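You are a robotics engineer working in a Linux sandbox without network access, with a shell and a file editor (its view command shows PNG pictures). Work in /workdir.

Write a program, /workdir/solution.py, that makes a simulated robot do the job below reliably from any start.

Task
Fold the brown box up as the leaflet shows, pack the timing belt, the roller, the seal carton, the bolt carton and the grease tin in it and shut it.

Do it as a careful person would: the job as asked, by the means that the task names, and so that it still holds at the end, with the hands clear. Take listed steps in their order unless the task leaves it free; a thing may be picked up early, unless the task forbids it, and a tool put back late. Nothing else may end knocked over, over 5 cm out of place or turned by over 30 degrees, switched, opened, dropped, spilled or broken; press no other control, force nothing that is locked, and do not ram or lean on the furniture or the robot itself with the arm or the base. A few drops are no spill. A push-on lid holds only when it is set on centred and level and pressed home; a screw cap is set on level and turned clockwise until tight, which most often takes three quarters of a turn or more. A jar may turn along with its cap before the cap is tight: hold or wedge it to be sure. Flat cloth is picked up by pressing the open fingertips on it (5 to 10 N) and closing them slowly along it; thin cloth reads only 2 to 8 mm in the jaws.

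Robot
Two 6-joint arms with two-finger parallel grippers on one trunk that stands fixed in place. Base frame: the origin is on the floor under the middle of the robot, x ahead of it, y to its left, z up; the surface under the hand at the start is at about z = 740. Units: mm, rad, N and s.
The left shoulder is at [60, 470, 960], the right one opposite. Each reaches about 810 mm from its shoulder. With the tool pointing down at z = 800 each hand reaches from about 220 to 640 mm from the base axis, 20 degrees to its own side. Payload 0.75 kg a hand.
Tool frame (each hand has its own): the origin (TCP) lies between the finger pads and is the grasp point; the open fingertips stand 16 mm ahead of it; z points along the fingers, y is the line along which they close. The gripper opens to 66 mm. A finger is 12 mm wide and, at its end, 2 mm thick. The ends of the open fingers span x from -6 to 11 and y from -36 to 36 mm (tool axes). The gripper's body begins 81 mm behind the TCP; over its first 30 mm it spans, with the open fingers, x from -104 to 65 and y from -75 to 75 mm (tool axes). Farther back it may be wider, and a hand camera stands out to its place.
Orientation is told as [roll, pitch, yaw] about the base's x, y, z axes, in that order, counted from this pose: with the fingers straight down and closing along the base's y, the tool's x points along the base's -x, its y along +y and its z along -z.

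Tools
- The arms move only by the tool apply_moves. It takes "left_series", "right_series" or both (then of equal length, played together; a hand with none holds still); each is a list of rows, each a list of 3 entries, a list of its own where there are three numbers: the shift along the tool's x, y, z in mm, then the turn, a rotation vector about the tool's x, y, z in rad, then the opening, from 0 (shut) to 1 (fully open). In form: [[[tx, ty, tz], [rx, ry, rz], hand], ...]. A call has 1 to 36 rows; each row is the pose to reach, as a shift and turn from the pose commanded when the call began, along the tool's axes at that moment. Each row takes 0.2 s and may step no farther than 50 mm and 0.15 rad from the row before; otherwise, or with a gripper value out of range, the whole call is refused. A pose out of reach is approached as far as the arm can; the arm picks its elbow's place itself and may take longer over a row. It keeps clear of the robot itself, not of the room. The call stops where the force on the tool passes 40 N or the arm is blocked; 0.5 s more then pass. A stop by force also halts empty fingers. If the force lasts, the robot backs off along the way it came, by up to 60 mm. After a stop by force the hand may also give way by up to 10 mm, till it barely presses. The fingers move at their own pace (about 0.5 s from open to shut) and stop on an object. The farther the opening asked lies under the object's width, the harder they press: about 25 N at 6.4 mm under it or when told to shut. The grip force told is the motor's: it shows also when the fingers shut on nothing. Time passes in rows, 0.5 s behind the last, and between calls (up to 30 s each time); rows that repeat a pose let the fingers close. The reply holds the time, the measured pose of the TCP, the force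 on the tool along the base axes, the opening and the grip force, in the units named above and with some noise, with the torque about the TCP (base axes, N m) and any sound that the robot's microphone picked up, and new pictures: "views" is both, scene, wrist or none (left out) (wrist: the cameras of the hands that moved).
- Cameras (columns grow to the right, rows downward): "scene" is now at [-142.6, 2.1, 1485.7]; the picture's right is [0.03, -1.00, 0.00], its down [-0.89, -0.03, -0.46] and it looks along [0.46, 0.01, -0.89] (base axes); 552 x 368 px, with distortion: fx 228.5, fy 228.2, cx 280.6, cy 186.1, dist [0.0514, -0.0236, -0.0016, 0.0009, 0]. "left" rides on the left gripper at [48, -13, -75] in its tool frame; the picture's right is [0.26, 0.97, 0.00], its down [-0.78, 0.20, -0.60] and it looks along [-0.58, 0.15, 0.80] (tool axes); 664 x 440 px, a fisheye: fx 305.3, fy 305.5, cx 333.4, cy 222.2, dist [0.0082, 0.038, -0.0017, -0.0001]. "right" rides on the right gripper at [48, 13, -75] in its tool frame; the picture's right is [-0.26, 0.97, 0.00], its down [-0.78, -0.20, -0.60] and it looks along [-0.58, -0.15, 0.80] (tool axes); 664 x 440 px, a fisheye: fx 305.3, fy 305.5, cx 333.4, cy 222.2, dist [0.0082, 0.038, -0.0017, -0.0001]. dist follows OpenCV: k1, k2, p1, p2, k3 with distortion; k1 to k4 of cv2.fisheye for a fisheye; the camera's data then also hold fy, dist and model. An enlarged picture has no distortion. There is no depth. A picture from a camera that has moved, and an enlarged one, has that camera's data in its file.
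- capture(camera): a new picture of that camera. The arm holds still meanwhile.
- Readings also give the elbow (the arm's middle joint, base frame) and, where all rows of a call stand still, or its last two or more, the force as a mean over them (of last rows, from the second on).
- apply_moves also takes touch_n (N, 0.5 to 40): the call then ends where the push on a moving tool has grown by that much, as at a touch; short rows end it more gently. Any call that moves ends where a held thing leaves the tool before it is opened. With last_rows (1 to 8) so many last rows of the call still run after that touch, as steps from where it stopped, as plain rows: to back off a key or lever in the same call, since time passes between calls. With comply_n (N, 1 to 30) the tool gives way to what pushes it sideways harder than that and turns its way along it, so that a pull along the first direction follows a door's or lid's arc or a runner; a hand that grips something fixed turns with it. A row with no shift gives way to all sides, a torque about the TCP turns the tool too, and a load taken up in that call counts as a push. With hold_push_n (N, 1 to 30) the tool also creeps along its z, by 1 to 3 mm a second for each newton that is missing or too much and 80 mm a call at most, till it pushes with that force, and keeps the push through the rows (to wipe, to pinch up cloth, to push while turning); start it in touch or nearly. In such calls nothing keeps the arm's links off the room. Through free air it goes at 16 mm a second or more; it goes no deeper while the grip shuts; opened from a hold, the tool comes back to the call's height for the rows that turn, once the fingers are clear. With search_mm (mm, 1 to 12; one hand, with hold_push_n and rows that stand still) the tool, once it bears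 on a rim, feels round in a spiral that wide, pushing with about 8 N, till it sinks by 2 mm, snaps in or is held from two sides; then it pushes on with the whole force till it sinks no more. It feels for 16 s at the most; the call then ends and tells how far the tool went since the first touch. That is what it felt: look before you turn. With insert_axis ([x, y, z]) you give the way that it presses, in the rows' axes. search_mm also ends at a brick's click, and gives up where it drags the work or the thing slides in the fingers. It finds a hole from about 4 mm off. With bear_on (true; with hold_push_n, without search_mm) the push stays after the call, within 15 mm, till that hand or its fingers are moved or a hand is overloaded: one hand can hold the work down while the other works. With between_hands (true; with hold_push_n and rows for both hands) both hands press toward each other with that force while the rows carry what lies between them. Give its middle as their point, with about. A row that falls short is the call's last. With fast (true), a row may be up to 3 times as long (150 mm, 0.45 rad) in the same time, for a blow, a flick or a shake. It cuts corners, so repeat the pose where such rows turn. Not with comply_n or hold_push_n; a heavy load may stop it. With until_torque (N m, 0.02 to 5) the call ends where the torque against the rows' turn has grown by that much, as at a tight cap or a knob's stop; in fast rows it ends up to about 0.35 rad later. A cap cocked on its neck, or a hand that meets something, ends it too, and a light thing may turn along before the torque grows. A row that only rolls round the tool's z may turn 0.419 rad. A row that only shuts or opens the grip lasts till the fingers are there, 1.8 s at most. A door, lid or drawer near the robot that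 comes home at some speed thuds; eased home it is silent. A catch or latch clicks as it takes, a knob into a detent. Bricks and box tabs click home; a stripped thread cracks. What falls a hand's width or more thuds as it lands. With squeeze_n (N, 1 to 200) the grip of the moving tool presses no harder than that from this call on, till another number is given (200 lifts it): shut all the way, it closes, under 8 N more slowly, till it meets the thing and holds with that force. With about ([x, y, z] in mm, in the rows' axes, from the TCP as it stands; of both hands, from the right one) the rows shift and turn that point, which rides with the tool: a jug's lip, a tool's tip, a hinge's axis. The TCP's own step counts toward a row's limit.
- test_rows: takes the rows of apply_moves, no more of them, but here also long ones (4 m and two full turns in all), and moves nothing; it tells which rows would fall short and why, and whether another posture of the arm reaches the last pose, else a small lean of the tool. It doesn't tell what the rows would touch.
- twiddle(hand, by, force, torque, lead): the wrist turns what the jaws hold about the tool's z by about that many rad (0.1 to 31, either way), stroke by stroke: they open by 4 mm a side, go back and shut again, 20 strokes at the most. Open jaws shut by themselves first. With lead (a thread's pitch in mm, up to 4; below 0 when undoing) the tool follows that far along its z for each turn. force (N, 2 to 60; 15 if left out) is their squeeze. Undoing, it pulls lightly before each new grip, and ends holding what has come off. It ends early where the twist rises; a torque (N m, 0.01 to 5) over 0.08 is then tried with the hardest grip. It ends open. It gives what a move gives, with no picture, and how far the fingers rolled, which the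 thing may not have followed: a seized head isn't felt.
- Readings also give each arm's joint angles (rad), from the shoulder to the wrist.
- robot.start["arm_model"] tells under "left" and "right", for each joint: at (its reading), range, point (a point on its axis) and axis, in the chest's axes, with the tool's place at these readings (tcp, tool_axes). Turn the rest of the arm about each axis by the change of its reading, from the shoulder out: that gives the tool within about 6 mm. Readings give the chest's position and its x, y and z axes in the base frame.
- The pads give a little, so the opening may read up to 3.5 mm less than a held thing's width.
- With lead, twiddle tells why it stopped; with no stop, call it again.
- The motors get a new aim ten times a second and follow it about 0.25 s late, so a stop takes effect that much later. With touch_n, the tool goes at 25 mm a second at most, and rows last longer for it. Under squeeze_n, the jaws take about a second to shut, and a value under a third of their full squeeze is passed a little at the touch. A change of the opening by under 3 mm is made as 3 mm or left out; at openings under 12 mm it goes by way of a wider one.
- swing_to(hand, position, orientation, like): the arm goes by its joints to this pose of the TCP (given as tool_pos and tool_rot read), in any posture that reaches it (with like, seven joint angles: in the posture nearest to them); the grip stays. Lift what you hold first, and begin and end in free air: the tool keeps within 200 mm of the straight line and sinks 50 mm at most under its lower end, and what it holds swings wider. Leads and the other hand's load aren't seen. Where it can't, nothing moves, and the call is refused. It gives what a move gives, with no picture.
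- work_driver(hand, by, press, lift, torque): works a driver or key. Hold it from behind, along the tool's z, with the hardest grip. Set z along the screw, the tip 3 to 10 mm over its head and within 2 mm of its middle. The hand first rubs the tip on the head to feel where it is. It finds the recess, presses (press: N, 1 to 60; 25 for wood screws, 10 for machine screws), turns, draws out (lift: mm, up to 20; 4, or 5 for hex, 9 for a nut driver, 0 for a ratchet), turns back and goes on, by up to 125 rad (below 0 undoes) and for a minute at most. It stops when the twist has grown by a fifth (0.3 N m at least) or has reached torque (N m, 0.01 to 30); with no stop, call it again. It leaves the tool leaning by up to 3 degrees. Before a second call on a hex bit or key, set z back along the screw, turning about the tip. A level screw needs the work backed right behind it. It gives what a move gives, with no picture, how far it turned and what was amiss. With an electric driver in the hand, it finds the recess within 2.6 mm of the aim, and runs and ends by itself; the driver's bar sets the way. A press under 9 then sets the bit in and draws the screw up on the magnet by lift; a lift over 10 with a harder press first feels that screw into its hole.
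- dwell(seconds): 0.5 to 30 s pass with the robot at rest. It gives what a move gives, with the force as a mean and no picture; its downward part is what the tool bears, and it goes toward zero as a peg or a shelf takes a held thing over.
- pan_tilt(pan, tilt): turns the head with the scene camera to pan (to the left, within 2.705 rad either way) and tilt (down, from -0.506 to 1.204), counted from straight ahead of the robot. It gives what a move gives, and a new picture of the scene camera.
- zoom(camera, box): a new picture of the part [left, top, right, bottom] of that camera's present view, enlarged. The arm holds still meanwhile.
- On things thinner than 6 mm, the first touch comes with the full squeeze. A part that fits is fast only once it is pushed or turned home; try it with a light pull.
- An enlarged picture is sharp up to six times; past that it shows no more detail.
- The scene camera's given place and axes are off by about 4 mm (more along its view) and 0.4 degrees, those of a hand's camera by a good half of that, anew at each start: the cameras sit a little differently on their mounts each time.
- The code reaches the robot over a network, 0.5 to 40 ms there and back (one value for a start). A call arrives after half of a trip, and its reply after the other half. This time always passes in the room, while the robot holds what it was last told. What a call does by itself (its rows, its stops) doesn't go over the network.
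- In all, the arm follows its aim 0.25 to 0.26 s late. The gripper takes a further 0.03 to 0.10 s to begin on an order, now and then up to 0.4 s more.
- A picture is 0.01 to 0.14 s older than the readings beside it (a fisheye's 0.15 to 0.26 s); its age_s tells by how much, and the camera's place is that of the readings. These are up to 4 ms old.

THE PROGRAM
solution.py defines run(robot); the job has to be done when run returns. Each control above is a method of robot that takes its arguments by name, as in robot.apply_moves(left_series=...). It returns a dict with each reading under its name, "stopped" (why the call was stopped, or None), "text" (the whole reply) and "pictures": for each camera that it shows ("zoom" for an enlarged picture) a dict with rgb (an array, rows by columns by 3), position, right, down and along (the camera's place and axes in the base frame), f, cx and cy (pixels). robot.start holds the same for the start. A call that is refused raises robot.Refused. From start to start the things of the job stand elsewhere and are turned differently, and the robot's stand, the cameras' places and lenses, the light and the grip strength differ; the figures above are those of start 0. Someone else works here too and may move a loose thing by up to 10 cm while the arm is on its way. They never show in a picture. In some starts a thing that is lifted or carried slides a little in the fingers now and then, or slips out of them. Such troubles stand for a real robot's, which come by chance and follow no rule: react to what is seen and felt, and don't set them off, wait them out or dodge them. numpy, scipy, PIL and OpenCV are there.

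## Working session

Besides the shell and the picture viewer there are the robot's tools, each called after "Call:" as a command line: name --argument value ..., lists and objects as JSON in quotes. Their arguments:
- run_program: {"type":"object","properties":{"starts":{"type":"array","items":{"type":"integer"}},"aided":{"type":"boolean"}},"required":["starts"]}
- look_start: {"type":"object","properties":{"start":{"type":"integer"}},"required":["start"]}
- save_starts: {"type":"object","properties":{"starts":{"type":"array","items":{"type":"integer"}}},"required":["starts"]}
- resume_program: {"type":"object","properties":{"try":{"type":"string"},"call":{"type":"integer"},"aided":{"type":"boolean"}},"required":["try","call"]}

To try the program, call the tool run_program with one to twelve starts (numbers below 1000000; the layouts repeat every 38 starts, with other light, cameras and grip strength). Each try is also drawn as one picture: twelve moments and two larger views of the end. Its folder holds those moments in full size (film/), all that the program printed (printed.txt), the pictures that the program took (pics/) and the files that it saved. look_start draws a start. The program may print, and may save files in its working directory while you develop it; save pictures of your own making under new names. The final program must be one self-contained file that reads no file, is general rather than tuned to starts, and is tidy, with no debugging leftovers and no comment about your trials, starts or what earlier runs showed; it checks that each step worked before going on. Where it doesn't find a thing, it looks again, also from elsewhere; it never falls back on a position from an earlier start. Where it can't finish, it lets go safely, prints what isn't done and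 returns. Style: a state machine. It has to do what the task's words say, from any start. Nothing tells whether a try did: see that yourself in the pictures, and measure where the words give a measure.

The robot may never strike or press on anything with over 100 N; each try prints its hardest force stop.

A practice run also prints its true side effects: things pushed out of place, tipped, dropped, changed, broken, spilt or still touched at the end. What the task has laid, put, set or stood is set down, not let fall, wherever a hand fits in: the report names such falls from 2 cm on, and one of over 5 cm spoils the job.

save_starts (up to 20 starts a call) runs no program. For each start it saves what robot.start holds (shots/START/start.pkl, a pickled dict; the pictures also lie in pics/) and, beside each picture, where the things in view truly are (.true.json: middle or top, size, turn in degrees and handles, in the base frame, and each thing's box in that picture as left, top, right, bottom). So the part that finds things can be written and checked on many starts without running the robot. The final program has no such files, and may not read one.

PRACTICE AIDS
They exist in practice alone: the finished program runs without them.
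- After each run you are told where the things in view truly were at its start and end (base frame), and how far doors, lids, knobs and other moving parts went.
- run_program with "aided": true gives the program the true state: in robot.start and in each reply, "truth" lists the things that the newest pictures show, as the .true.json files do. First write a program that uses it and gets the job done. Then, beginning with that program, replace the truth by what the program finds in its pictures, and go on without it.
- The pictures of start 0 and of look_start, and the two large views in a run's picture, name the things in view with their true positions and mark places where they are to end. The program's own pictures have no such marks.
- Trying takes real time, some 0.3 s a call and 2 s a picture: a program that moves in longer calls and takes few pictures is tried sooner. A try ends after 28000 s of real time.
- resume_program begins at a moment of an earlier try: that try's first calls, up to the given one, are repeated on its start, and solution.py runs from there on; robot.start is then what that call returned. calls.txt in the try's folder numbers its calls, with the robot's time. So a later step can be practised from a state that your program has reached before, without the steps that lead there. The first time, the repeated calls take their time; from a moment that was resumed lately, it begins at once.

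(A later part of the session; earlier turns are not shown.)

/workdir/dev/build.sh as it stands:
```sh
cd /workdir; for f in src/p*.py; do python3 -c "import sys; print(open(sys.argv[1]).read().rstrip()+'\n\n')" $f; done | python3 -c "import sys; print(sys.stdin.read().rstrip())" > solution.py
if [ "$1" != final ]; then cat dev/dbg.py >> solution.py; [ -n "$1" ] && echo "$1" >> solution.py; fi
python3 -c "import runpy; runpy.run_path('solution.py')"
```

```bash
cd /workdir && cat src/p6_job.py
```

```text
# ------------------------------------------------------------------------------------------- the job

LOCKED = (*FRONT, 'far side', 'near side', 'far front ear', 'near front ear')
TRIES = 9


class Job(Folding, Carrying):
    """The state machine. A state that works leads to the next; one that fails leads by 'recover' back to itself."""

    def __init__(self, robot):
        body = Body(robot)
        super().__init__(body, Bench(body))
        self.states = {
            'survey the table': self.survey,
            'calibrate the arms': self.calibrate,
            **{f'raise the {end} side': partial(self.side, end) for end in ('far', 'near')},
            **{f'fold the {end} {row} ear in': partial(self.ear, end, row)
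               for end in ('near', 'far') for row in ('back', 'front')},
            'bend the inner wall': self.inner_wall,
            'lock the front wall': self.front,
            **{f'raise the {end} wing': partial(self.wing, end) for end in ('far', 'near')},
            'raise the flap': self.flap,
            'slide the box between the hands': self.centre,
            'raise the lid': self.raise_lid,
            **{f'pack the {name}': partial(self.pack, name) for name in KINDS},
            'shut the box': self.shut,
        }
        self.todo, self.failures = list(self.states), Counter()

    def run(self):
        state = self.todo[0]
        while state != 'end':
            state = self.recover() if state == 'recover' else self.attempt(state)
        print('Not done: ' + ', '.join(self.todo) + '.' if self.todo else 'The box is folded, packed and shut.')

    def attempt(self, state):
        try:
            self.states[state]()
        except Exception as trouble:
            print(f'Failed to {state}: {trouble}.')
            self.failures[state] += 1
            return 'recover'
        self.todo.remove(state)
        return self.todo[0] if self.todo else 'end'

    def recover(self):
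        """Take the hands out of the work; then try again, or give up."""
        for _ in range(3):
            try:
                for arm in sorted(self.body.arms, key=lambda arm: -arm.tip()[2]):
                    if arm.tip()[2] < TABLE + 240:
                        self.withdraw(arm)
                self.park()
                break
            except Exception as trouble:
                print(f'Failed to clear the hands: {trouble}.')
        return self.todo[0] if self.failures[self.todo[0]] < TRIES else 'end'

    # ---- getting ready

    def survey(self):
        self.park()
        self.bench.survey()

    def calibrate(self):
        """Photograph the flat blank from many poses of each hand; this tells the joints' and cameras' errors."""
        bench, random = self.bench, np.random.default_rng(sum(self.failures.values()))
        views = [bench.look()]
        for arm, span in (self.right, (-170, 30)), (self.left, (30, 280)):
            ways, solids = [], bench.solids(box=True)
            for x, y, z, turn, way_of_lean, lean in random.uniform((-130, span[0], 60, -50, -25, 0),
                                                                   (110, span[1], 150, 140, 115, 40), (300, 6)):
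                axes = tool_axes(np.r_[heading(90 + arm.sign * turn), 0], -lean * np.r_[heading(arm.sign * way_of_lean), 0])
                way = Way(bench.box.at(x, y, z), axes, OPEN)
                if len(ways) < 10 and arm.ease([way], solids, room=40) > 0.8:
                    ways.append(way)
            for way in sorted(ways, key=lambda way: arm.solve(way)[5]):
                arm.travel(way, solids, margin=25)
                views.append(bench.wrist(arm))
            self.park(arm)
        before = bench.box
        bench.look()
        if np.linalg.norm(bench.box.origin - before.origin) > 3:
            raise Trouble('the blank has been moved')
        bench.box, bench.errors = fit_cameras(views, bench.box)
        for arm in self.body.arms:
            arm.set_offsets(bench.errors[arm.name][6:])
        bench.survey()

    def bring(self, goal, low, high, areas=()):
        """Drag the box to `goal` unless it stands between `low` and `high`; clear its way and these areas of items."""
        bench = self.bench
        for _ in range(12):
            self.park()
            bench.spot(bench.look())
            for name in sorted(KINDS.keys() - bench.items.keys()):
                self.locate(name)
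            place = bench.box.place
            there = np.all((place >= low) & (place <= high))
            boxes = [bench.box.changed(share * (goal - place) * (not there)) for share in np.linspace(0.2, 1, 5)]
            in_way = [item for item in bench.items.values() if intrudes(item, boxes[-1], areas)
                      or not there and any(intrudes(item, box, BLANK) for box in boxes)]
            if in_way:
                self.put_aside(self.locate(in_way[0].name), boxes)
            elif there:
                return
            else:
                self.drag(boxes[-1])
        raise Trouble('the box does not come to its place')

    def prepare(self, near=0, far=142, turn=0, farthest=406, landing=0):
        """Make room for folding work that reaches this far from the box's middle toward and away from the robot.

        A finger is to come down on the table as far as `landing` in front of the box's middle.
        """
        landing += self.bench.edge
        low, high = max(PLATFORM_EDGE + near, landing, 345), min(self.bench.leaflet[0] - far, max(farthest, landing + 14))
        low = min(low, high - 8)
        spare = min(7, (high - low) / 2)
        self.bring((np.clip(402, low + spare, high - spare), -60, turn), (low, -68, turn - 0.04), (high, -52, turn + 0.04),
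                   ELBOW_ROOM)

    def release(self, holder):
        self.park(holder.other)
        self.lift_off(holder)

    # ---- folding

    @staticmethod
    def side_flap(end):
        return Flap(f'{end} side', np.array([SIDES[end] * HALF_X, -50, 0]), -SIDES[end] * EX, WALL, -10 * EY, 0.35, 12, 154)

    def side(self, end):
        if end == 'far':
            self.prepare(far=163, farthest=392)
        elif self.bench.leaflet[0] > 548:
            self.prepare(near=211, landing=168)
        else:
            self.prepare(near=207, far=128, turn=0.09)
        self.hold(self.left, (-28 if end == 'far' else 0, 55), EX, 40, OPEN, 26)
        self.raise_flap(self.right, self.side_flap(end), 84, -80, (f'{end} front ear', f'{end} back ear'))
        self.release(self.left)

    def ear(self, end, row):
        name, arm, y = f'{end} {row} ear', *((self.right, -1) if row == 'front' else (self.left, 1))
        self.prepare(**{end: 158 if end == 'far' else 193})
        if row == 'front':
            self.hold(self.left, (0, 42), EX, 40, 52, 26)
        else:
            self.hold(self.right, (0, -20), -EX, -25, 30, 26)
        for top in (146, 149, 152, None):
            angle = self.peer(arm, 115 * y, name)[name]
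            if angle > 72:
                return self.release(arm.other)
            if top:
                self.bench.expect(**{name: self.turn_ear(arm, SIDES[end], y, angle, top + 3 * y)})
        raise Trouble(f'the {name} does not stay in')

    def inner_wall(self):
        self.prepare()
        flap = Flap('inner wall', np.array([-15, -143, 0]), EY, 49.3, ZERO, 0, 0, 0)
        for vigour in (5, 5, 7, 9, 9):
            angles = self.peer(self.right, -160, 'wall top')
            bend = angles['wall top'] + angles['inner wall']
            if bend > 12:
                return
            bend = self.pinch(self.right, flap, bend * (bend > 4), vigour, inset=9, farthest=40)
            self.bench.expect(wall_top=bend / 2, inner_wall=0)
        raise Trouble('the inner wall does not stay up')

    def front_stands(self):
        angles = self.peer(self.right, -120, *FRONT, height=110)
        stands = angles['front wall'] > 80 and sum(map(angles.get, FRONT)) > 200
        if stands:
            self.bench.expect(**dict.fromkeys(LOCKED, 90))
        return stands

    def front(self):
        bench, right, x = self.bench, self.right, 45
        self.park()
        bench.look(*FRONT)
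        self.prepare(far=170)
        self.hold(self.left, (0, 45), EX, 40, 8, 26)
        if self.front_stands():
            self.approach(right, Way(bench.box.at(x, -80, 22), bench.box.tool(EY), 40))
        else:
            for end in SIDES:
                angle = self.peer(right, -80, f'{end} side')[f'{end} side']
                if angle < 88:
                    self.sweep(right, self.side_flap(end), angle, 96)
            angles = self.peer(right, -150, *FRONT, height=110)
            self.body.clicks = 0
            (self.shove_front if sum(map(angles.get, FRONT)) > 130 else self.roll_front)(right, x)
            bench.expect(**dict.fromkeys(LOCKED, 90))
        self.lock_front(right, x, self.left)
        if self.body.clicks:
            self.seat_front()
        self.park(self.left)
        if not (self.front_stands() and self.body.clicks):
            raise Trouble('the tabs did not click into their slots')
        bench.bent -= set(LOCKED)

    def wing(self, end):
        if end == 'far':
            self.prepare(far=150)
        else:
            self.prepare(near=208, far=115, landing=156)
        self.hold(self.right, (-45 if end == 'far' else 0, 164), EX, -36, 20, 24)
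        lean = EY * (4 if end == 'far' else 10)
        flap = Flap(f'{end} wing', np.array([SIDES[end] * WING_X, 272, 0]), -SIDES[end] * EX, 40, lean, 0.28, 10, 158)
        self.raise_flap(self.left, flap, 88, 290)
        self.release(self.right)

    def flap(self):
        """The flap is bent only part of the way: its spring against the front wall is what keeps the lid shut."""
        self.prepare(far=115)
        self.hold(self.right, (-35, 164), EX, -36, 20, 24)
        self.raise_flap(self.left, Flap('flap', np.array([0, 312.7, 0]), -EY, FLAP, ZERO, 0.3, 10, 96), 46, 320)
        self.release(self.right)

    # ---- packing and shutting

    def centre(self):
        self.bring((371, -15, 0), (365, -35, -0.07), (388, 5, 0.07))

    def pack(self, name):
        """Set an item down at its place in the box. One that has fallen in is taken up again, if that can be done."""
        bench, set_down = self.bench, False
        for attempt in range(7):
            self.park()
            bench.look()
            item = self.locate(name)
            goal, inside = self.slot(item), bench.in_box(item) and not item.tipped
            if inside and set_down and np.linalg.norm(item.foot[:2] - goal.foot[:2]) < 9 and bench.wall_gap(item) > 5:
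                return
            rating, *how = self.plan(item, self.either_way(goal))
            if inside and (set_down and rating < 0.1 or attempt + self.failures[f'pack the {name}'] > 4):
                return
            if rating > 0.1:
                self.carry(item, *how)
                set_down = True
            else:
                self.put_aside(item, [bench.box])
        raise Trouble(f'the {name} does not get into the box')

    def opening(self):
        """Measure how far the lid has come round, from 0 (flat on the table) to 180 degrees (shut)."""
        self.bench.look(*BACK)
        return sum(map(self.bench.box.angles.get, BACK))

    def raise_lid(self):
        """Bring the back wall upright, with the lid on it. Let go, it springs half of the way back."""
        self.park()
        self.opening()
        self.hold(self.right, (0, -10), EX, -24, 30, 26)
        for _ in range(3):
            if self.opening() > 12:
                break
            self.peer(self.left, 115)
            for side in SIDES.values():
                self.turn_ear(self.left, side, 1, 72, 104)
            self.peer(self.left, 280, 'near wing')
            self.lift_lid(self.left)
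            self.bench.expect(back_wall=12, lid=12)
            self.park(self.left)
        else:
            raise Trouble('the lid does not stay up')
        self.swing_lid(self.left, LID_UP)
        self.left.move(self.peg(70, 8, 140, 48), self.peg(40, 0, 150, 48), self.peg(28, 0, 190, 48), step=15)
        self.bench.expect(back_wall=48, lid=6)
        self.release(self.right)
        self.park()
        self.opening()
        if self.bench.box.angles['back wall'] < 20:
            raise Trouble('the back wall did not come up')

    def shut(self):
        bench = self.bench
        self.park()
        self.opening()
        if bench.box.angles['lid'] < 40:
            bench.expect(flap=min(54, bench.box.angles['flap']))
            for side in SIDES.values():
                self.spread(self.right, side)
                bench.look()
            self.park()
        self.swing_lid(self.left, LID_OVER)
        bench.look('lid')
        self.tuck_flap(self.right, self.left)
        self.park()
        self.right.wait(5)
        bench.look('lid', 'flap')
        if bench.agreement < 0.93 or sum(map(bench.box.angles.get, BACK)) < 175 or bench.box.angles['flap'] < 42:
            raise Trouble('the lid does not stay shut')


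def run(robot):
    Job(robot).run()
```

```bash
cd /workdir && cat src/p5_skills.py
```

```text
# ------------------------------------------------------------------------------------------- using the hands

class Hands:
    """Moves that every step needs."""

    def __init__(self, body, bench):
        self.body, self.bench = body, bench
        self.left, self.right = body.arms

    def easiest(self, arm, options, ways, liking=lambda option: 0):
        """The option whose ways the arm takes with the most room to spare."""
        solids = self.bench.solids()
        ease, option = max(((arm.ease(ways(option), solids) + liking(option), option) for option in options),
                           key=lambda entry: entry[0])
        if ease < -0.5:
            raise Trouble(f'the {arm.name} hand cannot get to its work')
        return option

    def approach(self, arm, way, finger=0, height=70):
        """Go to a pose from straight above."""
        above = Way(np.r_[way.tip[:2], max(way.tip[2], TABLE + height)], way.axes, way.opening)
        arm.travel(above, self.bench.solids(box=True), finger)
        if way.tip[2] < above.tip[2]:
            arm.move(way, finger=finger)

    def lift_off(self, arm, height=80, opening=None):
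        """Stop pushing, then rise."""
        tip, opening = arm.tip(), arm.row.opening if opening is None else opening
        arm.move(Way(tip, arm.axes, opening), Way(np.r_[tip[:2], max(tip[2], TABLE + height)], arm.axes, opening),
                 squeeze_n=200)

    def park(self, *arms):
        for arm in arms or self.body.arms:
            rest = Way(np.array([280, -arm.sign * 500, 1020]), FINGERS_DOWN, OPEN)
            if np.linalg.norm(arm.tip() - rest.tip) > 30:
                arm.travel(rest, self.bench.solids(box=self.bench.box is not None))

    def withdraw(self, arm):
        """Let go of whatever the hand touches and back it out of the work."""
        opening = min(OPEN, arm.width + 12) if arm.width > 1.5 else 0
        arm.load = arm.load[:0]
        tip, back = arm.tip(), -arm.axes[:, 2]
        arm.row = arm.row._replace(opening=opening)
        for way_out in back / max(back[2], 0.5), UP:
            clear = tip + way_out * max(20, TABLE + 90 - tip[2])
            ways = [Way(tip, arm.axes, opening, rows=3), Way(clear, arm.axes, opening)]
            if all(arm.solve(way) is not None for way in ways):
                return arm.move(*ways, squeeze_n=200)
        arm.wait(0.6, squeeze_n=200)

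    def hold(self, arm, spot, closing, lean, opening, force):
        """Pin the blank to the table with both fingertips at this spot, the wrist leaning along Y."""
        box = self.bench.box
        way = Way(box.at(*spot, 4 + 5 * abs(np.sin(np.radians(lean)))), box.tool(closing, lean * EY), opening)
        self.approach(arm, way._replace(tip=way.tip + 10 * UP))
        arm.bear(way, force)
        if arm.tip()[2] > way.tip[2] + 8:
            raise Trouble(f'the {arm.name} hand came down on something')

    def peer(self, arm, y, *loose, height=90):
        """Measure the box with this hand's camera above its middle line. Notices if the box has moved away."""
        box = self.bench.box

        def ways(option):
            side, lean = option
            return [Way(box.at(0, y, height), box.tool(side * EX, -side * lean * EY), OPEN)]

        def near(option):
            q = arm.solve(ways(option)[0])
            return 0 if q is None else -0.1 * np.abs(q - arm.row.joints).max() + 0.002 * option[1]

        arm.travel(ways(self.easiest(arm, product((1, -1), (15, 0, -15)), ways, liking=near))[0],
                   self.bench.solids(box=True))
        self.bench.look(*loose, arm=arm)
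        if np.linalg.norm(self.bench.box.origin - box.origin) > 20:
            raise Trouble('the box has been moved')
        return self.bench.box.angles

    def drag(self, goal):
        """Slide the blank over the table with the fingertips of both hands, pulling harder until they are there."""
        box, holds = self.bench.box, {}
        poses = [box.changed(share * (goal.place - box.place)) for share in np.linspace(0, 1, 5)]
        for arm, y in (self.right, -25), (self.left, 235):
            def way(pose, option):
                x, closing, lean = option
                return Way(pose.at(x, y, 4), pose.tool(closing * EY, -lean * EX), OPEN)

            option = self.easiest(arm, product((-40, 0, 40), (1, -1), (0, 15)), lambda o: [way(box, o), way(goal, o)],
                                  liking=lambda o: -0.002 * (abs(o[0]) + o[2]))
            holds[arm] = [way(pose, option) for pose in poses]
            self.approach(arm, holds[arm][0]._replace(tip=holds[arm][0].tip + 10 * UP))
        self.body.play({arm: arm.line([ways[0]._replace(push=-12 * UP)], step=5) for arm, ways in holds.items()})
        if any(arm.tip()[2] > TABLE + 14 for arm in holds):
            raise Trouble('a hand came down on something')
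        tips = np.array([[way.tip for way in ways] for ways in holds.values()])
        tips[:, :, 2] = [[arm.tip()[2]] for arm in holds]
        shifts = tips[:, -1] - tips[:, 0]
        targets = shifts + [arm.tip() for arm in holds]

        def pulls(presses):
            return np.stack([sliding_pulls(pose, goal.place - box.place, hands, presses)
                             for pose, hands in zip(poses, tips.swapaxes(0, 1))], 1)

        def slip(presses):
            return (np.linalg.norm(pulls(presses), axis=2).mean(1) / presses).max() + 0.01 * presses.max()

        presses = min((np.array([press, 25 - press]) for press in range(7, 19)), key=slip)
        # A hand that lags while it pushes away from its shoulder digs in, so it presses less and gets a head start.
        away = np.array([[unit((arm.tip() - arm.shoulder) * (1, 1, 0))] for arm in holds])
        thrust = np.maximum(0, (pulls(presses) * away).sum(2, keepdims=True))
        presses, head_start = presses - 0.2 * thrust.mean((1, 2)), 0.15 * away * thrust
        rows, first = 2 + int(np.linalg.norm(shifts, axis=1).max() / 40), 0
        for friction in np.arange(0.45, 1.05, 0.08):
            pushes = friction * pulls(presses) + head_start - presses[:, None, None] * UP
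            self.body.play({arm: arm.line([Way(tip, way.axes, OPEN, push, rows)
                                           for tip, way, push in zip(tips[n], ways, pushes[n])][first:])
                            for n, (arm, ways) in enumerate(holds.items())})
            rows, first = 2, -1
            if ((targets - [arm.tip() for arm in holds]) * shifts).sum() < 1.5 * np.linalg.norm(shifts, axis=1).sum():
                break
        self.body.play({arm: arm.line([Way(arm.tip(), arm.axes, OPEN, -12 * UP, 2), Way(arm.tip(), arm.axes, OPEN, rows=3),
                                       Way(arm.tip() + 70 * UP, arm.axes, OPEN)]) for arm in holds})
        self.bench.move_box(goal.changed(angles=box.angles))


def sliding_pulls(box, motion, hands, presses):
    """The pulls at two hands that keep the blank sliding this way, for a coefficient of friction of 1."""
    feet = np.array([box.at(x, y, 0) for y in (-HALF_Y, HALF_Y, 140, 310) for x in (-HALF_X, HALF_X)])
    forces = np.array([unit(np.r_[motion[:2], 0] + np.cross(motion[2] * UP, foot - box.origin)) * load
                       for foot, load in zip(feet, np.repeat(presses / 4, 4))])
    span = hands[1] - hands[0]
    couple = np.cross(np.cross(feet - hands.mean(0), forces).sum(0) * UP, span) / (span @ span)
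    along = span * (forces.sum(0) @ span) / (span @ span)
    return (forces.sum(0) - along) / 2 + np.array([-couple, couple]) + np.outer(presses / presses.sum(), along)


# A flap that lies flat at first: a point on its crease, the way in from there, its length, the wrist's lean,
# the crease's stiffness in N m per rad, how far below the flap's edge the finger pushes, how far it is overfolded.
Flap = namedtuple('Flap', 'name hinge inward length lean stiffness depth overfold')


class Folding(Hands):
    """Ways of bending the card."""

    def finger_for(self, arm, ways):
        """Which finger (1 or -1) goes on the inner side; the camera is best on the hand's low side."""
        return self.easiest(arm, (1, -1), ways, liking=lambda inner: -0.01 * np.sign(ways(inner)[0].axes[2, 0]))

    def pinch(self, arm, flap, angle, vigour, inset=10, farthest=45):
        """Press one finger down inside the crease, push the other against the flap's edge and roll the edge up."""
        box = self.bench.box
        anchor, press = box.at(*(flap.hinge + inset * flap.inward)) + 4 * UP, -10 * UP

        def edge(bend):
            c, s = heading(bend)
            return np.array([inset + flap.length * c + 1.5 * s, flap.length * s - 1.5 * c - 1.5])

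        def way(inner, tilt, width, under=0):
            tilting = rotation(np.cross(UP, box.axes @ flap.inward) * np.radians(tilt))
            axes = tilting @ box.tool(inner * flap.inward, flap.lean)
            return Way(anchor - inner * axes[:, 1] * under / 2, axes, width - under, press)

        def middle(way, inner):
            return way._replace(tip=way.tip - inner * way.axes[:, 1] * way.opening / 2)

        inner = self.finger_for(arm, lambda side: [middle(way(side, tilt, 55), side) for tilt in (-2, 20, 45)])
        wide, heights = min(OPEN, inset + flap.length + 8), []
        self.approach(arm, Way(anchor + 12 * UP, way(inner, -6, wide).axes, wide), inner, height=60)
        for finger, probe in (-inner, way(inner, -6, wide)._replace(tip=anchor + 3.5 * UP)), (inner, way(inner, 1, wide)):
            arm.move(probe, probe._replace(rows=2), finger=inner, step=5)
            heights.append(arm.tip(finger)[2])
        level = np.degrees((heights[0] - heights[1]) / wide) - 1
        up_finger = edge(angle) @ heading(90 + level)
        width = edge(angle) @ heading(level) - 0.087 * up_finger
        arm.move(way(inner, level, wide), way(inner, level, width + 1), finger=inner)
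        press = (-13 if angle > 5 else -20) * UP + vigour * box.axes @ flap.inward
        arm.move(way(inner, level, width), way(inner, level, width - 3, 6), finger=inner, squeeze_n=vigour + 4)
        up_finger, stroke = up_finger if angle > 5 else -1, []
        for bend in np.arange(angle + 5, 150, 5):
            out, up = edge(bend)
            lifted = np.degrees(np.arctan2(up, out) - np.arcsin(up_finger / np.hypot(out, up)))
            if lifted <= farthest:
                tilt, reached = lifted, bend
                stroke.append(way(inner, tilt, edge(bend) @ heading(tilt) - 0.087 * up_finger - 3, 6))
        arm.move(*stroke, finger=inner)
        press = -12 * UP
        arm.move(way(inner, tilt, OPEN), finger=inner, squeeze_n=200)
        back = way(inner, tilt / 2, OPEN)
        arm.move(back, back._replace(push=ZERO), Way(anchor + 50 * UP, back.axes, OPEN), finger=inner)
        return max(angle, spring_back(reached))

    def sweep(self, arm, flap, start, top):
        """Push a flap that already stands up a little round its crease with one finger, as far as `top`."""
        box = self.bench.box
        hinge, inward = box.at(*flap.hinge[:2], CARD / 2), box.axes @ flap.inward
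        bent, bias = start / 0.68 + 15, np.zeros(3)

        def directions(angle):
            c, s = heading(angle)
            return UP * s - inward * c, UP * c + inward * s

        def way(inner, angle):
            along, normal = directions(angle)
            depth = max(np.interp(angle, (25, 70), (0, flap.depth)), min(start / 3, 6))
            tip = hinge + flap.length * along - 1.5 * normal - depth * directions(max(angle, 85))[0]
            force = 1000 * flap.stiffness * spring(angle, bent) / (flap.length - depth * (angle > 85))
            force += np.interp(angle, (133, 145, 160), (0, 5, 8)) * ('side' in flap.name)
            return Way(tip + bias, box.tool(inner * flap.inward, flap.lean), OPEN,
                       force * normal - along * np.interp(angle, (30, 65), (8, 0)))

        inner = self.finger_for(arm, lambda side: [
            way(side, angle)._replace(tip=way(side, angle).tip + 33 * inward) for angle in (start, 90, top)])
        first = way(inner, start)
        outside_flap = Way(first.tip - 9 * inward, first.axes, OPEN, rows=2)
        self.approach(arm, Way(outside_flap.tip + 8 * UP, first.axes, OPEN), -inner)
        arm.move(outside_flap, first._replace(push=first.push / 2, rows=3), first._replace(rows=2), finger=-inner)
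        angle = start
        for goal in (30, 60, 90, top - 30, top - 12, top - 4, top, top, top):
            if angle <= goal <= top:
                angles = np.linspace(angle, goal, int((goal - angle) / 6) + 2)[1:]
                arm.move(*(way(inner, a) for a in angles), finger=-inner)
                angle = goal
                if angle >= 60 and np.linalg.norm(arm.force) < 18:
                    error, (along, normal) = way(inner, angle).tip - bias - arm.tip(-inner), directions(angle)
                    bias += 0.9 * normal * (error @ normal) + 0.3 * along * (error @ along) * (angle >= 90)
        arm.wait(2)
        rest, bent = max(start, spring_back(top)), max(bent, top)
        for goal in np.linspace(top, rest, 3)[1:]:
            bias *= 0.3
            arm.move(*(way(inner, a) for a in np.linspace(angle, goal, 6)[1:]), finger=-inner)
            angle = goal
        clear = way(inner, rest).tip - 12 * inward
        arm.move(Way(clear, first.axes, OPEN), Way(clear + 50 * UP, first.axes, OPEN), finger=-inner)
        return rest

    def raise_flap(self, arm, flap, least, viewpoint, carried=()):
        """Bend a flap until it rests at `least` or more. `carried` are creases that may bend along with it."""
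        top, slips = flap.overfold, 0
        for rounds_left in reversed(range(8)):
            angle = self.peer(arm, viewpoint, flap.name, *carried)[flap.name]
            if angle >= least:
                return
            if not rounds_left:
                break
            if angle < 4:
                lean, vigour = ((1, 10), (1.5, 13), (0, 13))[slips % 3]
                angle, slips = self.pinch(arm, flap._replace(lean=lean * flap.lean), 0, vigour), slips + 1
            elif angle < 24:
                angle = self.pinch(arm, flap, angle, 10)
            else:
                angle, top = self.sweep(arm, flap, angle, top), min(top + 3, flap.overfold + 8)
            self.bench.expect(**{flap.name: angle}, **dict.fromkeys(carried, -36 * (angle > 80)))
        raise Trouble(f'the {flap.name} does not stay up')

    def turn_ear(self, arm, side, row, start, top):
        """Push an ear (at X = side, Y = row, each 1 or -1) in round its upright crease with one finger."""
        box, finger, bias, bent = self.bench.box, -side * row, np.zeros(3), start / 0.68 + 15
        root = box.at(side * 103, row * EAR_Y, 17)

        def directions(angle):
            c, s = heading(angle)
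            return box.axes @ (-side * s, row * c, 0), box.axes @ (-side * c, -row * s, 0)

        def way(angle, lean):
            (along, normal), (c, s) = directions(angle), heading(angle)
            behind, below = 1.5 + 4.2 * abs(s) + 2 * max(0, -c), np.interp(angle, (40, 140), (0, 4))
< truncated lines 267-474 >
...L = (
    ((10, 12, 10), 46, 0, 8, 1, 2, 0),
    ((24, 15, 22), 46, 0, 8, 2, 2, 0.7),
    ((45, 17, 24), 44, 20, 12, 3, 0, 0),
    ((60, 20, 25), 42, 50, 14, 3, 0, 0.7),
    ((70, 26, 27), 40, 66, 14, 3, 0, 0.7),
    ((75, 36, 33), 35, 66, 14, 3, 0, 0.7),
    ((78, 50, 44), 28, 66, 13, 4, 0, 0),
    ((80, 64, 54), 17, 58, 11, 5, 0, 0),
    ((83, 75, 63), 10, 44, 10, 5, 0, -1),
    ((86, 84, 73), 5, 27, 10, 4, 2, -1),
    ((90, 90, 90), 0, 5, 12, 0, 3, 0),
)
# The back wall's and the lid's angles, how far along the lid the fingertips are, the wrist's lean, the push.
LID_UP = ((28, 10, 150, 48, 1), (47, 13, 150, 48, 1), (62, 14, 150, 48, 1), (76, 14, 140, 48, 1), (90, 12, 130, 45, 1))
LID_OVER = (*LID_UP, (90, 35, 120, 42, 1), (90, 48, 115, 42, 1), (90, 58, 100, 44, 1), (90, 70, 70, 48, 2))


def lid_point(back, lid, along, inside):
    """Y and height of a point `along` the lid from its crease and `inside` it."""
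    return (HALF_Y, 1.5) + WALL * heading(back) + along * heading(back + lid) + inside * heading(back + lid + 90)


# How an item is held: the angle between the closing line and the item's length, and the lean about that line.
Grip = namedtuple('Grip', 'across lean')
# What folding needs free, as corners in the box frame: the blank with room for fingers, and for the front roll.
ELBOW_ROOM = (((-178, -215), (178, 330)), ((-110, 0), (110, 385)), ((0, -350), (90, 0)))
BLANK = (((-155, -150), (155, 310)), ((-105, -200), (105, 358)))


def intrudes(item, box, areas, margin=0):
    flat = np.array([box.local(np.r_[point, TABLE])[:2] for point in (*item.outline(), item.foot[:2])])
    return any(((flat + margin > low) & (flat - margin < high)).all(1).any() for low, high in areas)


class Carrying(Hands):
    """Picking the items up and setting them down."""

    def __init__(self, body, bench):
        super().__init__(body, bench)
        self.misses = []     # the hand's axes in the grips and tugs that have failed in a row

    def failed(self, way):
        """How many of the failed tries were made with the hand turned about this way."""
        return sum(np.trace(way.axes.T @ axes) > 2.6 for axes in self.misses)

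    @staticmethod
    def grasp(item, grip, opening=OPEN):
        closing = np.r_[heading(np.degrees(item.turn) + grip.across), 0]
        axes = rotation(closing * np.radians(grip.lean)) @ tool_axes(closing)
        return Way(item.foot + 14 * UP - 4 * axes[:, 2] / axes[2, 2], axes, opening)

    def reach(self, arm, way):
        return arm.ease([way._replace(tip=way.tip + 80 * UP), way], Solids(self.bench.furniture))

    def rate(self, arm, item, grip, spare, things, margin):
        """How well the arm gets at an item with this grip, opened this much wider: 1 is with ease, 0 only just."""
        way = self.grasp(item, grip, item.size[1] + spare)
        ease = self.reach(arm, way)
        if ease > 0:
            hand = arm.spheres(arm.solve(way), way.opening)
            ease += min(0, *(things.distance(hand + (0, 0, z, 0)) - margin for z in (0, 40, 80))) / 6
        return ease

    def plan(self, item, goals):
        """The best arm, grip and goal for taking an item to one of these goals, and their rating.

        A grip that has failed twice is marked down, so that the hand looks at the item and takes it from another side.
        """
        bench, best = self.bench, (0, None, None, None)
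        walls = Solids(bench.box.solids()[1:])
        things = Solids([*bench.box.solids()[1:], *(other.solid() for other in bench.items.values() if other is not item)])
        ways_across = () if item.tipped else range(90, 450, {'round': 30, 'square': 90}.get(item.kind.shape, 180))
        for arm, across, lean in product(self.body.arms, ways_across, (0, 10, -10, 20, -20, 30, -30, 40, -40)):
            grip = Grip(across, lean)
            cost = 0.005 * abs(lean) + 0.3 * max(0, self.failed(self.grasp(item, grip)) - 1)
            rating = self.rate(arm, item, grip, 14, things, 2 - 5 * bench.in_box(item)) if 1 - cost > best[0] else 0
            for rank, goal in goals(grip) if rating - cost > best[0] else ():
                both = min(rating, self.rate(arm, goal, grip, 8, walls, -2)) - cost - rank
                if both > best[0]:
                    best = both, arm, grip, goal
        return best

    def slot(self, item):
        """The item at its place in the box, or a little off it where other items crowd it."""
        box, kind = self.bench.box, item.kind
        turn = box.place[2] + np.pi / 2 * kind.closing[0]
        others = [other.outline() for other in self.bench.contents() if other is not item]
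        fingers = np.array([(1, 1), (-1, 1), (-1, -1), (1, -1)]) * (8, kind.size[1] / 2 + 14) @ yaw(turn)[:2, :2].T

        def placed(shift):
            return Item(item.name, box.at(*np.add(kind.slot, shift), CARD), turn)

        def room(shift):
            there = placed(shift)
            return (min([7, self.bench.wall_gap(there) - 5] + [gap(there.outline(), other) for other in others])
                    + min([0] + [gap(fingers + there.foot[:2], other) for other in others]) - 0.3 * np.hypot(*shift))

        return placed(max(product(range(-10, 11, 2), repeat=2), key=room))

    @staticmethod
    def either_way(goal):
        """A goal turned so that the fingers close across it, whichever way the item is held."""
        return lambda grip: [(0, Item(goal.name, goal.foot, goal.turn + np.radians(way - grip.across)))
                             for way in (90, 270)]

    def free_spot(self, item, boxes):
        """Whether an item would stand on bare table there, clear of other items and of the box at all these places."""
        return (self.bench.on_table(item)
                and all(Solids([other.solid()]).distance(item.spheres()) > 35
                        for other in self.bench.items.values() if other.name != item.name)
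                and not any(intrudes(item, box, BLANK, 12) for box in boxes)
                and not intrudes(item, boxes[-1], ELBOW_ROOM, 25))

    def parking(self, item, boxes):
        """The item at a few free places on its own side of the table, the handy ones first."""
        side = np.sign(item.foot[1] - boxes[-1].place[1])
        handy = (item.foot + 2 * np.array([400, side * 430, TABLE])) / 3
        feet = grid((260, 150 if side > 0 else -620), (700, 620 if side > 0 else -150), 20).reshape(-1, 3)
        spots = []
        for foot in sorted(feet, key=lambda foot: np.linalg.norm(foot - handy)):
            if len(spots) < 12 and all(np.linalg.norm(foot - spot.foot) > 50 for spot in spots):
                turned = (Item(item.name, foot, turn) for turn in np.radians((0, 90, 180, 270)))
                spots += [spot for spot in turned if self.free_spot(spot, boxes)]
        return lambda grip: [(np.linalg.norm(spot.foot - handy) / 1000, spot) for spot in spots]

    def pick(self, arm, item, grip):
        """Look at the item once more from close by, take it and lift it. Returns where it was."""
        bench, way = self.bench, self.grasp(item, grip)
        arm.travel(way._replace(tip=way.tip + 75 * unit(UP - way.axes[:, 2])), bench.solids(box=True))
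        found = bench.spot(bench.wrist(arm), [item.name], item.foot[:2] - 110, item.foot[:2] + 110, keen=True)
        seen, period = bench.items[item.name], {'round': 1e-3, 'square': np.pi / 2}.get(item.kind.shape, np.pi)
        if not seen.tipped:
            seen.turn += period * round((item.turn - seen.turn) / period)
            if not found or np.linalg.norm(seen.foot - item.foot) > 15 or abs(seen.turn - item.turn) > 0.2:
                doubted, bench.doubted = bench.doubted, item.foot
                if np.linalg.norm(doubted - item.foot) > 6:
                    raise Trouble(f'the {item.name} is not where it was')
                seen = bench.items[item.name] = item     # the head has seen it at this place twice
        way = self.grasp(seen, grip, item.size[1] + 14)
        if seen.tipped or self.reach(arm, way) < -1:
            self.park()
            self.tug(seen, [bench.box])
            raise Trouble(f'the {item.name} ' + ('had tipped over' if seen.tipped else 'lay out of reach'))
        way = arm.descend(way, (45, 30, 18, 6))
        arm.move(way, way._replace(opening=0, rows=4), squeeze_n=200)
        if not -7 < arm.width - item.size[1] < 4:
            raise Trouble(f'the {item.name} is not in the fingers')
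        place, axes = arm.forward(arm.row.joints)[:2]
        arm.load = np.c_[(seen.spheres()[:, :3] - place) @ axes, seen.spheres()[:, 3]]
        del bench.items[item.name]
        return seen

    def set_down(self, arm, goal, grip, height):
        """Carry the held item to its goal, lower it till it bears and let go."""
        way = self.grasp(goal, grip, 0)
        arm.travel(way._replace(tip=way.tip + height * UP), self.bench.solids(box=True), margin=min(15, height / 2))
        if not -7 < arm.width - goal.size[1] < 6:
            arm.load = arm.load[:0]
            raise Trouble(f'the {goal.name} slipped out of the fingers')
        way = arm.descend(way, np.arange(height - 10, 3, -14))
        arm.move(way._replace(push=-3 * UP, rows=4))
        self.bench.items[goal.name], arm.load = goal, arm.load[:0]
        way = way._replace(opening=min(OPEN, arm.width + 9))
        arm.move(way._replace(rows=4), way._replace(tip=way.tip + 75 * UP))

    def carry(self, item, arm, grip, goal):
        """Take an item to its goal; if that fails with the item still held, put it back."""
        self.misses.append(self.grasp(item, grip).axes)
        source = self.pick(arm, item, grip)
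        height = 72 if self.bench.in_box(source) or self.bench.in_box(goal) else 44
        try:
            arm.shift(height * UP)
            self.set_down(arm, goal, grip, height)
        except Trouble:
            if len(arm.load) and arm.width > item.size[1] - 7:
                arm.shift(max(0, TABLE + 90 - arm.tip()[2]) * UP)
                self.set_down(arm, source, grip, height)
            raise
        self.misses.clear()

    def tug_step(self, arm, item, boxes):
        """A short straight way for an item toward open table within easy reach."""
        bench = self.bench
        others = [other.solid() for other in bench.items.values() if other is not item]
        things = Solids([*bench.furniture, *bench.box.solids(), *others])

        def room(step):
            return things.distance(item.moved(step + 8 * UP).spheres())

        def merit(step):
            there = item.moved(step)
            return (200 * bench.on_table(there) + 60 * self.free_spot(there, boxes) + 2 * min(room(step), 30)
                    - abs(np.linalg.norm((there.foot - arm.shoulder)[:2]) - 430))

        sideways = np.degrees(item.turn) + np.array([90, 270])
        ways = product(sideways, [45]) if item.tipped else product(range(0, 360, 15), (25, 50, 90))
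        steps = [length * np.r_[heading(way), 0] for way, length in ways]
        steps = [step for step in steps if (item.foot + step)[0] > max(bench.edge, 225) + 25
                 and all(room(share * step) > min(0, room(ZERO)) - 1 - 8 * item.tipped for share in (0.15, 0.4, 0.7, 1))]
        if not steps:
            raise Trouble(f'the {item.name} cannot be reached')
        return max(steps, key=merit)

    def tug(self, item, boxes):
        """Draw an item that can't be gripped to a better place: hooked from behind, or else by its top.

        Drawn sideways by its top, an item that stands on its edge lies down.
        """
        bench, arm = self.bench, self.left if item.foot[1] > boxes[-1].place[1] else self.right
        step, opening = self.tug_step(arm, item, boxes), 0 if item.tipped else 20
        margins = (Solids(bench.box.solids()), 6), (Solids(OWN_BODY), 25)     # what a hook keeps clear of
        inward = unit((arm.shoulder - item.foot) * (1, 1, 0))
        behind = unit(step) * (22 + 1 / np.abs(2 * unit(step) @ yaw(item.turn) / item.size).max())
        hands = [(sign * np.cross(UP, toward), lean, toward) for toward in (yaw(swing) @ inward for swing in (0, -0.6, 0.6))
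                 for sign in (1, -1) for lean in (0, 20, 35, 43, 50)]
        hands += [(sign * axis, 0, inward) for sign in (1, -1) for axis in bench.box.axes.T[:2]]

        def ways(option):
            (closing, lean, toward), hooked = option
            tip = item.foot + (item.size[2] + 5 * np.sin(np.radians(lean))) * UP - hooked * (behind + 13 * UP)
            start = Way(tip, tool_axes(closing, lean * toward), opening)
            return [start, start._replace(tip=tip + step + 10 * hooked * unit(step))]

        def liking(option):
            (_, lean, toward), hooked = option
            poses = [arm.spheres(q, opening) for q in map(arm.solve, ways(option)) if q is not None]
            crowding = min([0] + [things.distance(pose) - room * hooked for pose in poses for things, room in margins]) / 3
            spent = 0.4 * (self.failed(ways(option)[0]) + hooked * len(self.misses))
            return hooked - 0.005 * lean + toward @ inward - 1 + crowding - spent

        del bench.items[item.name]
        option = self.easiest(arm, product(hands, [0] if item.tipped else [1, 0]), ways, liking)
        (start, end), hooked = ways(option), option[1]
        self.misses.append(start.axes)
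        self.approach(arm, start._replace(tip=start.tip + 45 * UP))
        bias, press = arm.descend(start, (38, 22 if hooked else 10)).tip - start.tip, 6 * (hooked - 1) * UP
        arm.move(start._replace(tip=start.tip + bias, push=press),
                 end._replace(tip=end.tip + bias, push=2 * unit(step) + press), step=6)
        self.lift_off(arm)
        bench.items[item.name] = item.moved(step)
        self.misses.clear()

    def locate(self, name):
        """Find an item afresh: from the head, else with the hands' cameras from several places."""
        bench = self.bench
        if not bench.find_items([name], keen=True):
            return bench.items[name]
        for arm, (x, y) in product(self.body.arms, ((330, 400), (520, 400), (330, 200), (500, 200), (380, 60), (450, 60))):
            way = Way(np.array([x, -arm.sign * y, TABLE + 170]), tool_axes(EY, -20 * EX), OPEN)
            way = way._replace(axes=tool_axes(-EY, 5 * EX)) if x < 400 else way
            if arm.ease([way], bench.solids(box=True)) > 0.3:
                arm.travel(way, bench.solids(box=True))
                found = bench.spot(bench.wrist(arm), [name], keen=True)
                self.park(arm)
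                if found:
                    return bench.items[name]
        bench.items.pop(name, None)
        raise Trouble(f'the {name} cannot be found')

    def put_aside(self, item, boxes):
        rating, *how = self.plan(item, self.parking(item, boxes))
        if rating > 0.1:
            self.carry(item, *how)
        else:
            self.tug(item, boxes)
        self.park()
```

```bash
cd /workdir && cat dev/dbg.py | head -150
```

```text
# ======== debug add-on
import pickle as _pk, glob as _gl, time as _tm, sys as _sys
np.set_printoptions(precision=1, suppress=True, linewidth=200)
_SEEN = {}; _N = [0]; _LOOKS = []; _JOB = []
STOP_AT = None
def _tn(n):
    n = n.replace('near', 'left').replace('far', 'right').replace('wing', 'lid wing')
    return 'brown box ' + ('lid flap' if n == 'flap' else n)
def _short(n): return ''.join(w[0] for w in n.split()) if n not in ('flap','far wing') else {'flap':'flap','far wing':'fwg'}[n]
class _R:
    def __init__(s, r): s.r = r; s.start = r.start; s.Refused = r.Refused; s.now = {}; s.clock = r.start['clock']; s.note(r.start)
    def note(s, rep):
        s.now = {t['name']: t for t in rep.get('truth', [])}; _SEEN.update(s.now); s.clock = rep.get('clock', s.clock)
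    def __getattr__(s, k):
        def call(**kw):
            rep = getattr(s.r, k)(**kw); _N[0] += 1; s.note(rep)
            if k == 'apply_moves' and globals().get('FILM') and _N[0] >= FILM: s.note(s.r.zoom(camera='scene', box=[130, 90, 400, 290])); _N[0] += 1
            if k == 'apply_moves':
                for l in rep['text'].split('\n'):
                    if l.startswith(('stopped', 'heard')) or 'out of reach' in l: print(f'   NOTE[{_N[0]}]', l.replace('; the commanded pose is now the measured one','').replace(' (the readings are from after the stop)','')[:200], _where())
            return rep
        return call
def _where():
    f = _sys._getframe(); out = []
    while f:
        if f.f_code.co_name not in ('_where','call','play','_play','move','run','attempt','_attempt','<module>','_run_code','_run_module_as_main','_w'): out.append(f'{f.f_code.co_name}:{f.f_lineno}')
        f = f.f_back
    return ' '.join(out[:3])
def _true_box(now):
    if 'brown box' not in now: return None
    c = now['brown box']; A = [(0, 0)]; P = [c['centre'][:2]]
    for n, p in (('left side', (-101.5, 0)), ('right side', (101.5, 0)), ('front wall', (0, -91.6)), ('back wall', (0, 91.6))):
        if 'brown box ' + n in now: A.append(p); P.append(now['brown box ' + n]['pivot'][:2])
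    A = np.array(A, float); P = np.array(P, float); a = A - A.mean(0); p = P - P.mean(0); y0 = np.radians(c['yaw'])
    y = np.arctan2((a[:, 0] * p[:, 1] - a[:, 1] * p[:, 0]).sum() + 3000 * np.sin(y0), (a * p).sum() + 3000 * np.cos(y0))
    return np.r_[P.mean(0) - yaw(y)[:2, :2] @ A.mean(0), y]
def _angs(names=None):
    now = _JOB[0].body.robot.now
    return ' '.join(f"{_short(n)}={now[_tn(n)]['now']:.0f}" for n in (names or PANELS) if _tn(n) in now and 'now' in now[_tn(n)] and (names or abs(now[_tn(n)]['now']) > 1.5))
_fit = fit_box; _LAST = {}
def fit_box(views, box, loose=(), bent=()):
    out = _fit(views, box, loose, bent); _LAST.update(views=views, box=box, loose=tuple(loose), bent=tuple(bent), q=out[1]); return out
_look = Bench.look; _vinit = View.__init__
def _vi(s, picture, *a):
    _vinit(s, picture, *a); s.rgb = picture['rgb']; s.gain = None
View.__init__ = _vi
def look(s, *loose, arm=None):
    before = s.box
    try: return _look(s, *loose, arm=arm)
    finally:
        r = s.body.robot; tb = _true_box(_SEEN); b = s.box; k = len(_LOOKS); _LOOKS.append(0)
        tr = {n: _SEEN[_tn(n)]['now'] for n in PANELS if 'now' in _SEEN.get(_tn(n), {})}
        show = [n for n in PANELS if n in loose or abs(b.angles[n] - tr.get(n, b.angles[n])) > 6]
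        print(f'  look{k}[{_N[0]}] {arm.name[0] if arm else "s"} q={_LAST["q"]:.2f} at', b.place * (1, 1, 57.3), 'err', None if tb is None else (b.place - tb) * (1, 1, 57.3),
              *[f'{_short(n)}={b.angles[n]:.0f}/{tr.get(n, np.nan):.0f}' for n in show])
        V = [dict(name=v.name, rgb=cv2.imencode('.png', v.rgb)[1], place=v.place, axes=v.axes, focal=v.focal, centre=v.centre, lens=v.lens, free=cv2.imencode('.png', np.uint8(v.free))[1]) for v in _LAST['views']]
        _pk.dump(dict(views=V, place=before.place, angles=before.angles, loose=loose, bent=_LAST['bent'], true=(tb, tr), got=(b.place, b.angles)), open(f'look{k:03d}.pkl', 'wb'))
Bench.look = look
_spot = Bench.spot
def spot(s, view, names=KINDS, *a, **k):
    found = _spot(s, view, names, *a, **k)
    if len(names) == 1:
        n = list(names)[0]; t = _SEEN.get(n)
        print(f'  spot {view.name[0]}{"K" * bool(k.get("keen"))} {n}', *([f'STANCE{s.items[n].stance}/{t and t.get("tilt")}'] if found and (s.items[n].stance or t and t.get('tilt')) else []), *((s.items[n].foot, None if t is None else np.r_[s.items[n].foot[:2] - t['centre'][:2], (np.degrees(s.items[n].turn) - t['yaw'] + 45) % 90 - 45]) if found else ('MISSING', t and (t['centre'], t.get('tilt')))))
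    return found
Bench.spot = spot
def _wrap(cls, name, show):
    f = getattr(cls, name)
    def _w(s, *a, **k):
        out = f(s, *a, **k); print(f'  {name}[{_N[0]}]', show(s, out, *a, **k)); return out
    setattr(cls, name, _w)
_wrap(Carrying, 'plan', lambda s, o, item, goals: (item.name, round(o[0], 2), o[1] and o[1].name, o[2] and tuple(o[2]), o[3] and o[3].foot))
for _n in ('spread', 'swing_lid', 'tuck_flap', 'lift_lid', 'roll_front', 'shove_front', 'lock_front', 'seat_front'): _wrap(Folding, _n, lambda s, o, arm=None, *a, **k: f'w={(arm or s.right).width:.1f} ' + _angs())
_wrap(Hands, 'drag', lambda s, o, goal: goal.place)
_wrap(Carrying, 'tug', lambda s, o, item, b: item.foot)
_wrap(Bench, 'map_table', lambda s, o: (s.leaflet, s.edge, np.array(s.ends), [(b.centre + b.half * (1, 1, 1))[1].round() for b in s.furniture[-3:-2]], [(b.centre - b.half)[1].round() for b in s.furniture[-2:-1]], {k[:4]: v.foot[:2].round().tolist() for k, v in s.items.items()}, {k: np.r_[e[:3], np.degrees(e[6:])] for k, e in s.errors.items() if e.any()}))
_play0 = Body.play
def _play(s, plans, **o):
    want = {a: rows[-1] for a, rows in plans.items()}
    try: return _play0(s, plans, **o)
    finally:
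        out = [f'{_N[0]} {_where()}']
        for a in s.arms:
            row = want.get(a, a.row); P, A = a.forward(row.joints)[:2]; w = P + A @ fingertip(0)
            if a in want or row.push.any(): out.append(f"| {a.name[0]}{'*' if a in want else ' '} at {(w - (0, 0, TABLE)).round()} err {(a.tip() - w).round(1)} push {row.push.round()} F {np.array(s.last[a.name + '_ft_force']).round()} w {a.width:.1f}/{row.opening:.0f} g {s.last[a.name + '_grasp_force']:.0f}")
        with open('moves.txt', 'a') as f: f.write(' '.join(out) + ' # ' + _angs() + '\n')
Body.play = _play
def _state(job):
    b = job.bench; plain = lambda v: {k: x for k, x in v.__dict__.items() if k not in ('view', 'body', 'kind')}
    return dict(arms=[dict(offsets=a.offsets, sent=a.sent, row=tuple(a.row)) for a in job.body.arms], todo=list(job.todo), errors=b.errors, bent=set(b.bent), leaflet=b.leaflet, edge=b.edge, ends=b.ends, ground=b.ground,
                box=b.box and (b.box.place, b.box.angles), furniture=[tuple(x) for x in b.furniture], items=[(i.name, i.foot, i.turn, i.stance) for i in b.items.values()],
                overview=b.overview and {k: v for k, v in plain(b.overview).items() if k not in ('colours', 'rgb')}, plan=b.floor_plan and plain(b.floor_plan), last={k: v for k, v in job.body.last.items() if k != 'pictures'}, n=_N[0], seen=dict(_SEEN))
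def _restore(job, d):
    b = job.bench
    for a, x in zip(job.body.arms, d['arms']): a.offsets, a.sent, a.row = x['offsets'], x['sent'], Row(*x['row'])
    job.todo = [s for s in job.states if list(job.states).index(s) >= list(job.states).index(globals().get('FROM') or d['todo'][0])]
    b.errors, b.bent, b.leaflet = d['errors'], d['bent'], d['leaflet']; b.box = Box(*d['box'][0], d['box'][1]); b.furniture = [Solid(*x) for x in d['furniture']]; b.ends, b.ground = d['ends'], d['ground']
    b.items = {i[0]: Item(*i) for i in d['items']}; b.overview = View.__new__(View); b.overview.nearest = 0; b.overview.__dict__.update(d['overview']); b.floor_plan = Patch.__new__(Patch); b.floor_plan.__dict__.update(d['plan'])
    job.body.last = d['last']; _N[0] = d['n']; _SEEN.update(d['seen']); b.edge = d.get('edge') or (262 if d['leaflet'][0] > 650 else 195)
_attempt0 = Job.attempt
def _attempt(s, state):
    s.right.wait(0.2); L = s.body.last
    print(f'== {state} @call {_N[0]} t={L["clock"]:.0f}')
    _pk.dump(_state(s), open(f"st_{L['clock']:.1f}_{L['right_tool_pos'][0]:.0f}.pkl", 'wb'))
    if state == STOP_AT or sum(s.failures.values()) >= MAX_FAIL: return 'end'
    return _attempt0(s, state)
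Job.attempt = _attempt
MAX_FAIL = 4
def run(robot):
    r = _R(robot); job = Job(r); _JOB.append(job)
    if r.clock > 1:
        fs = sorted(_gl.glob(f'/workdir/runs/{globals().get("RUN", "")}*/st_*.pkl'), key=lambda f: (-abs(float(f.split('st_')[1].split('_')[0]) - r.clock), f)); _restore(job, _pk.load(open(fs[-1], 'rb'))); print('restored', fs[-1], r.clock)
    if globals().get('RESYNC'):
        for a in job.body.arms:
            P = np.array([280., -a.sign * 500, 1036]); job.body.last = r.swing_to(hand=a.name, position=P.tolist(), orientation=[0, 0, 0]); a.sent = P, FINGERS_DOWN
            a.row = a.row._replace(joints=a.joints(), push=ZERO)
    try: (globals().get('EXP') or Job.run)(job)
    finally: print('final', _angs()); print(' ' * 2500)
_anchor0 = Arm.anchor
def _anchor(s):
    e = lambda a: (a.tip() - a.forward(a.row.joints)[0] - a.axes @ fingertip(0)).round(1)
    before = e(s), e(s.other), s.other.force.round(), s.body.last['clock']
    _anchor0(s)
    print(f'  anchor[{_N[0]}] {s.name} err {before[0]} -> {e(s)} other {before[1]} -> {e(s.other)} F {before[2]} -> {s.other.force.round()} w {s.width} dt {s.body.last["clock"] - before[3]:.1f}', _where())
Arm.anchor = _anchor
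```

```bash
cd /workdir && sh dev/build.sh "MAX_FAIL=12;STOP_AT='raise the near side'"
```

```text
(no output)
```

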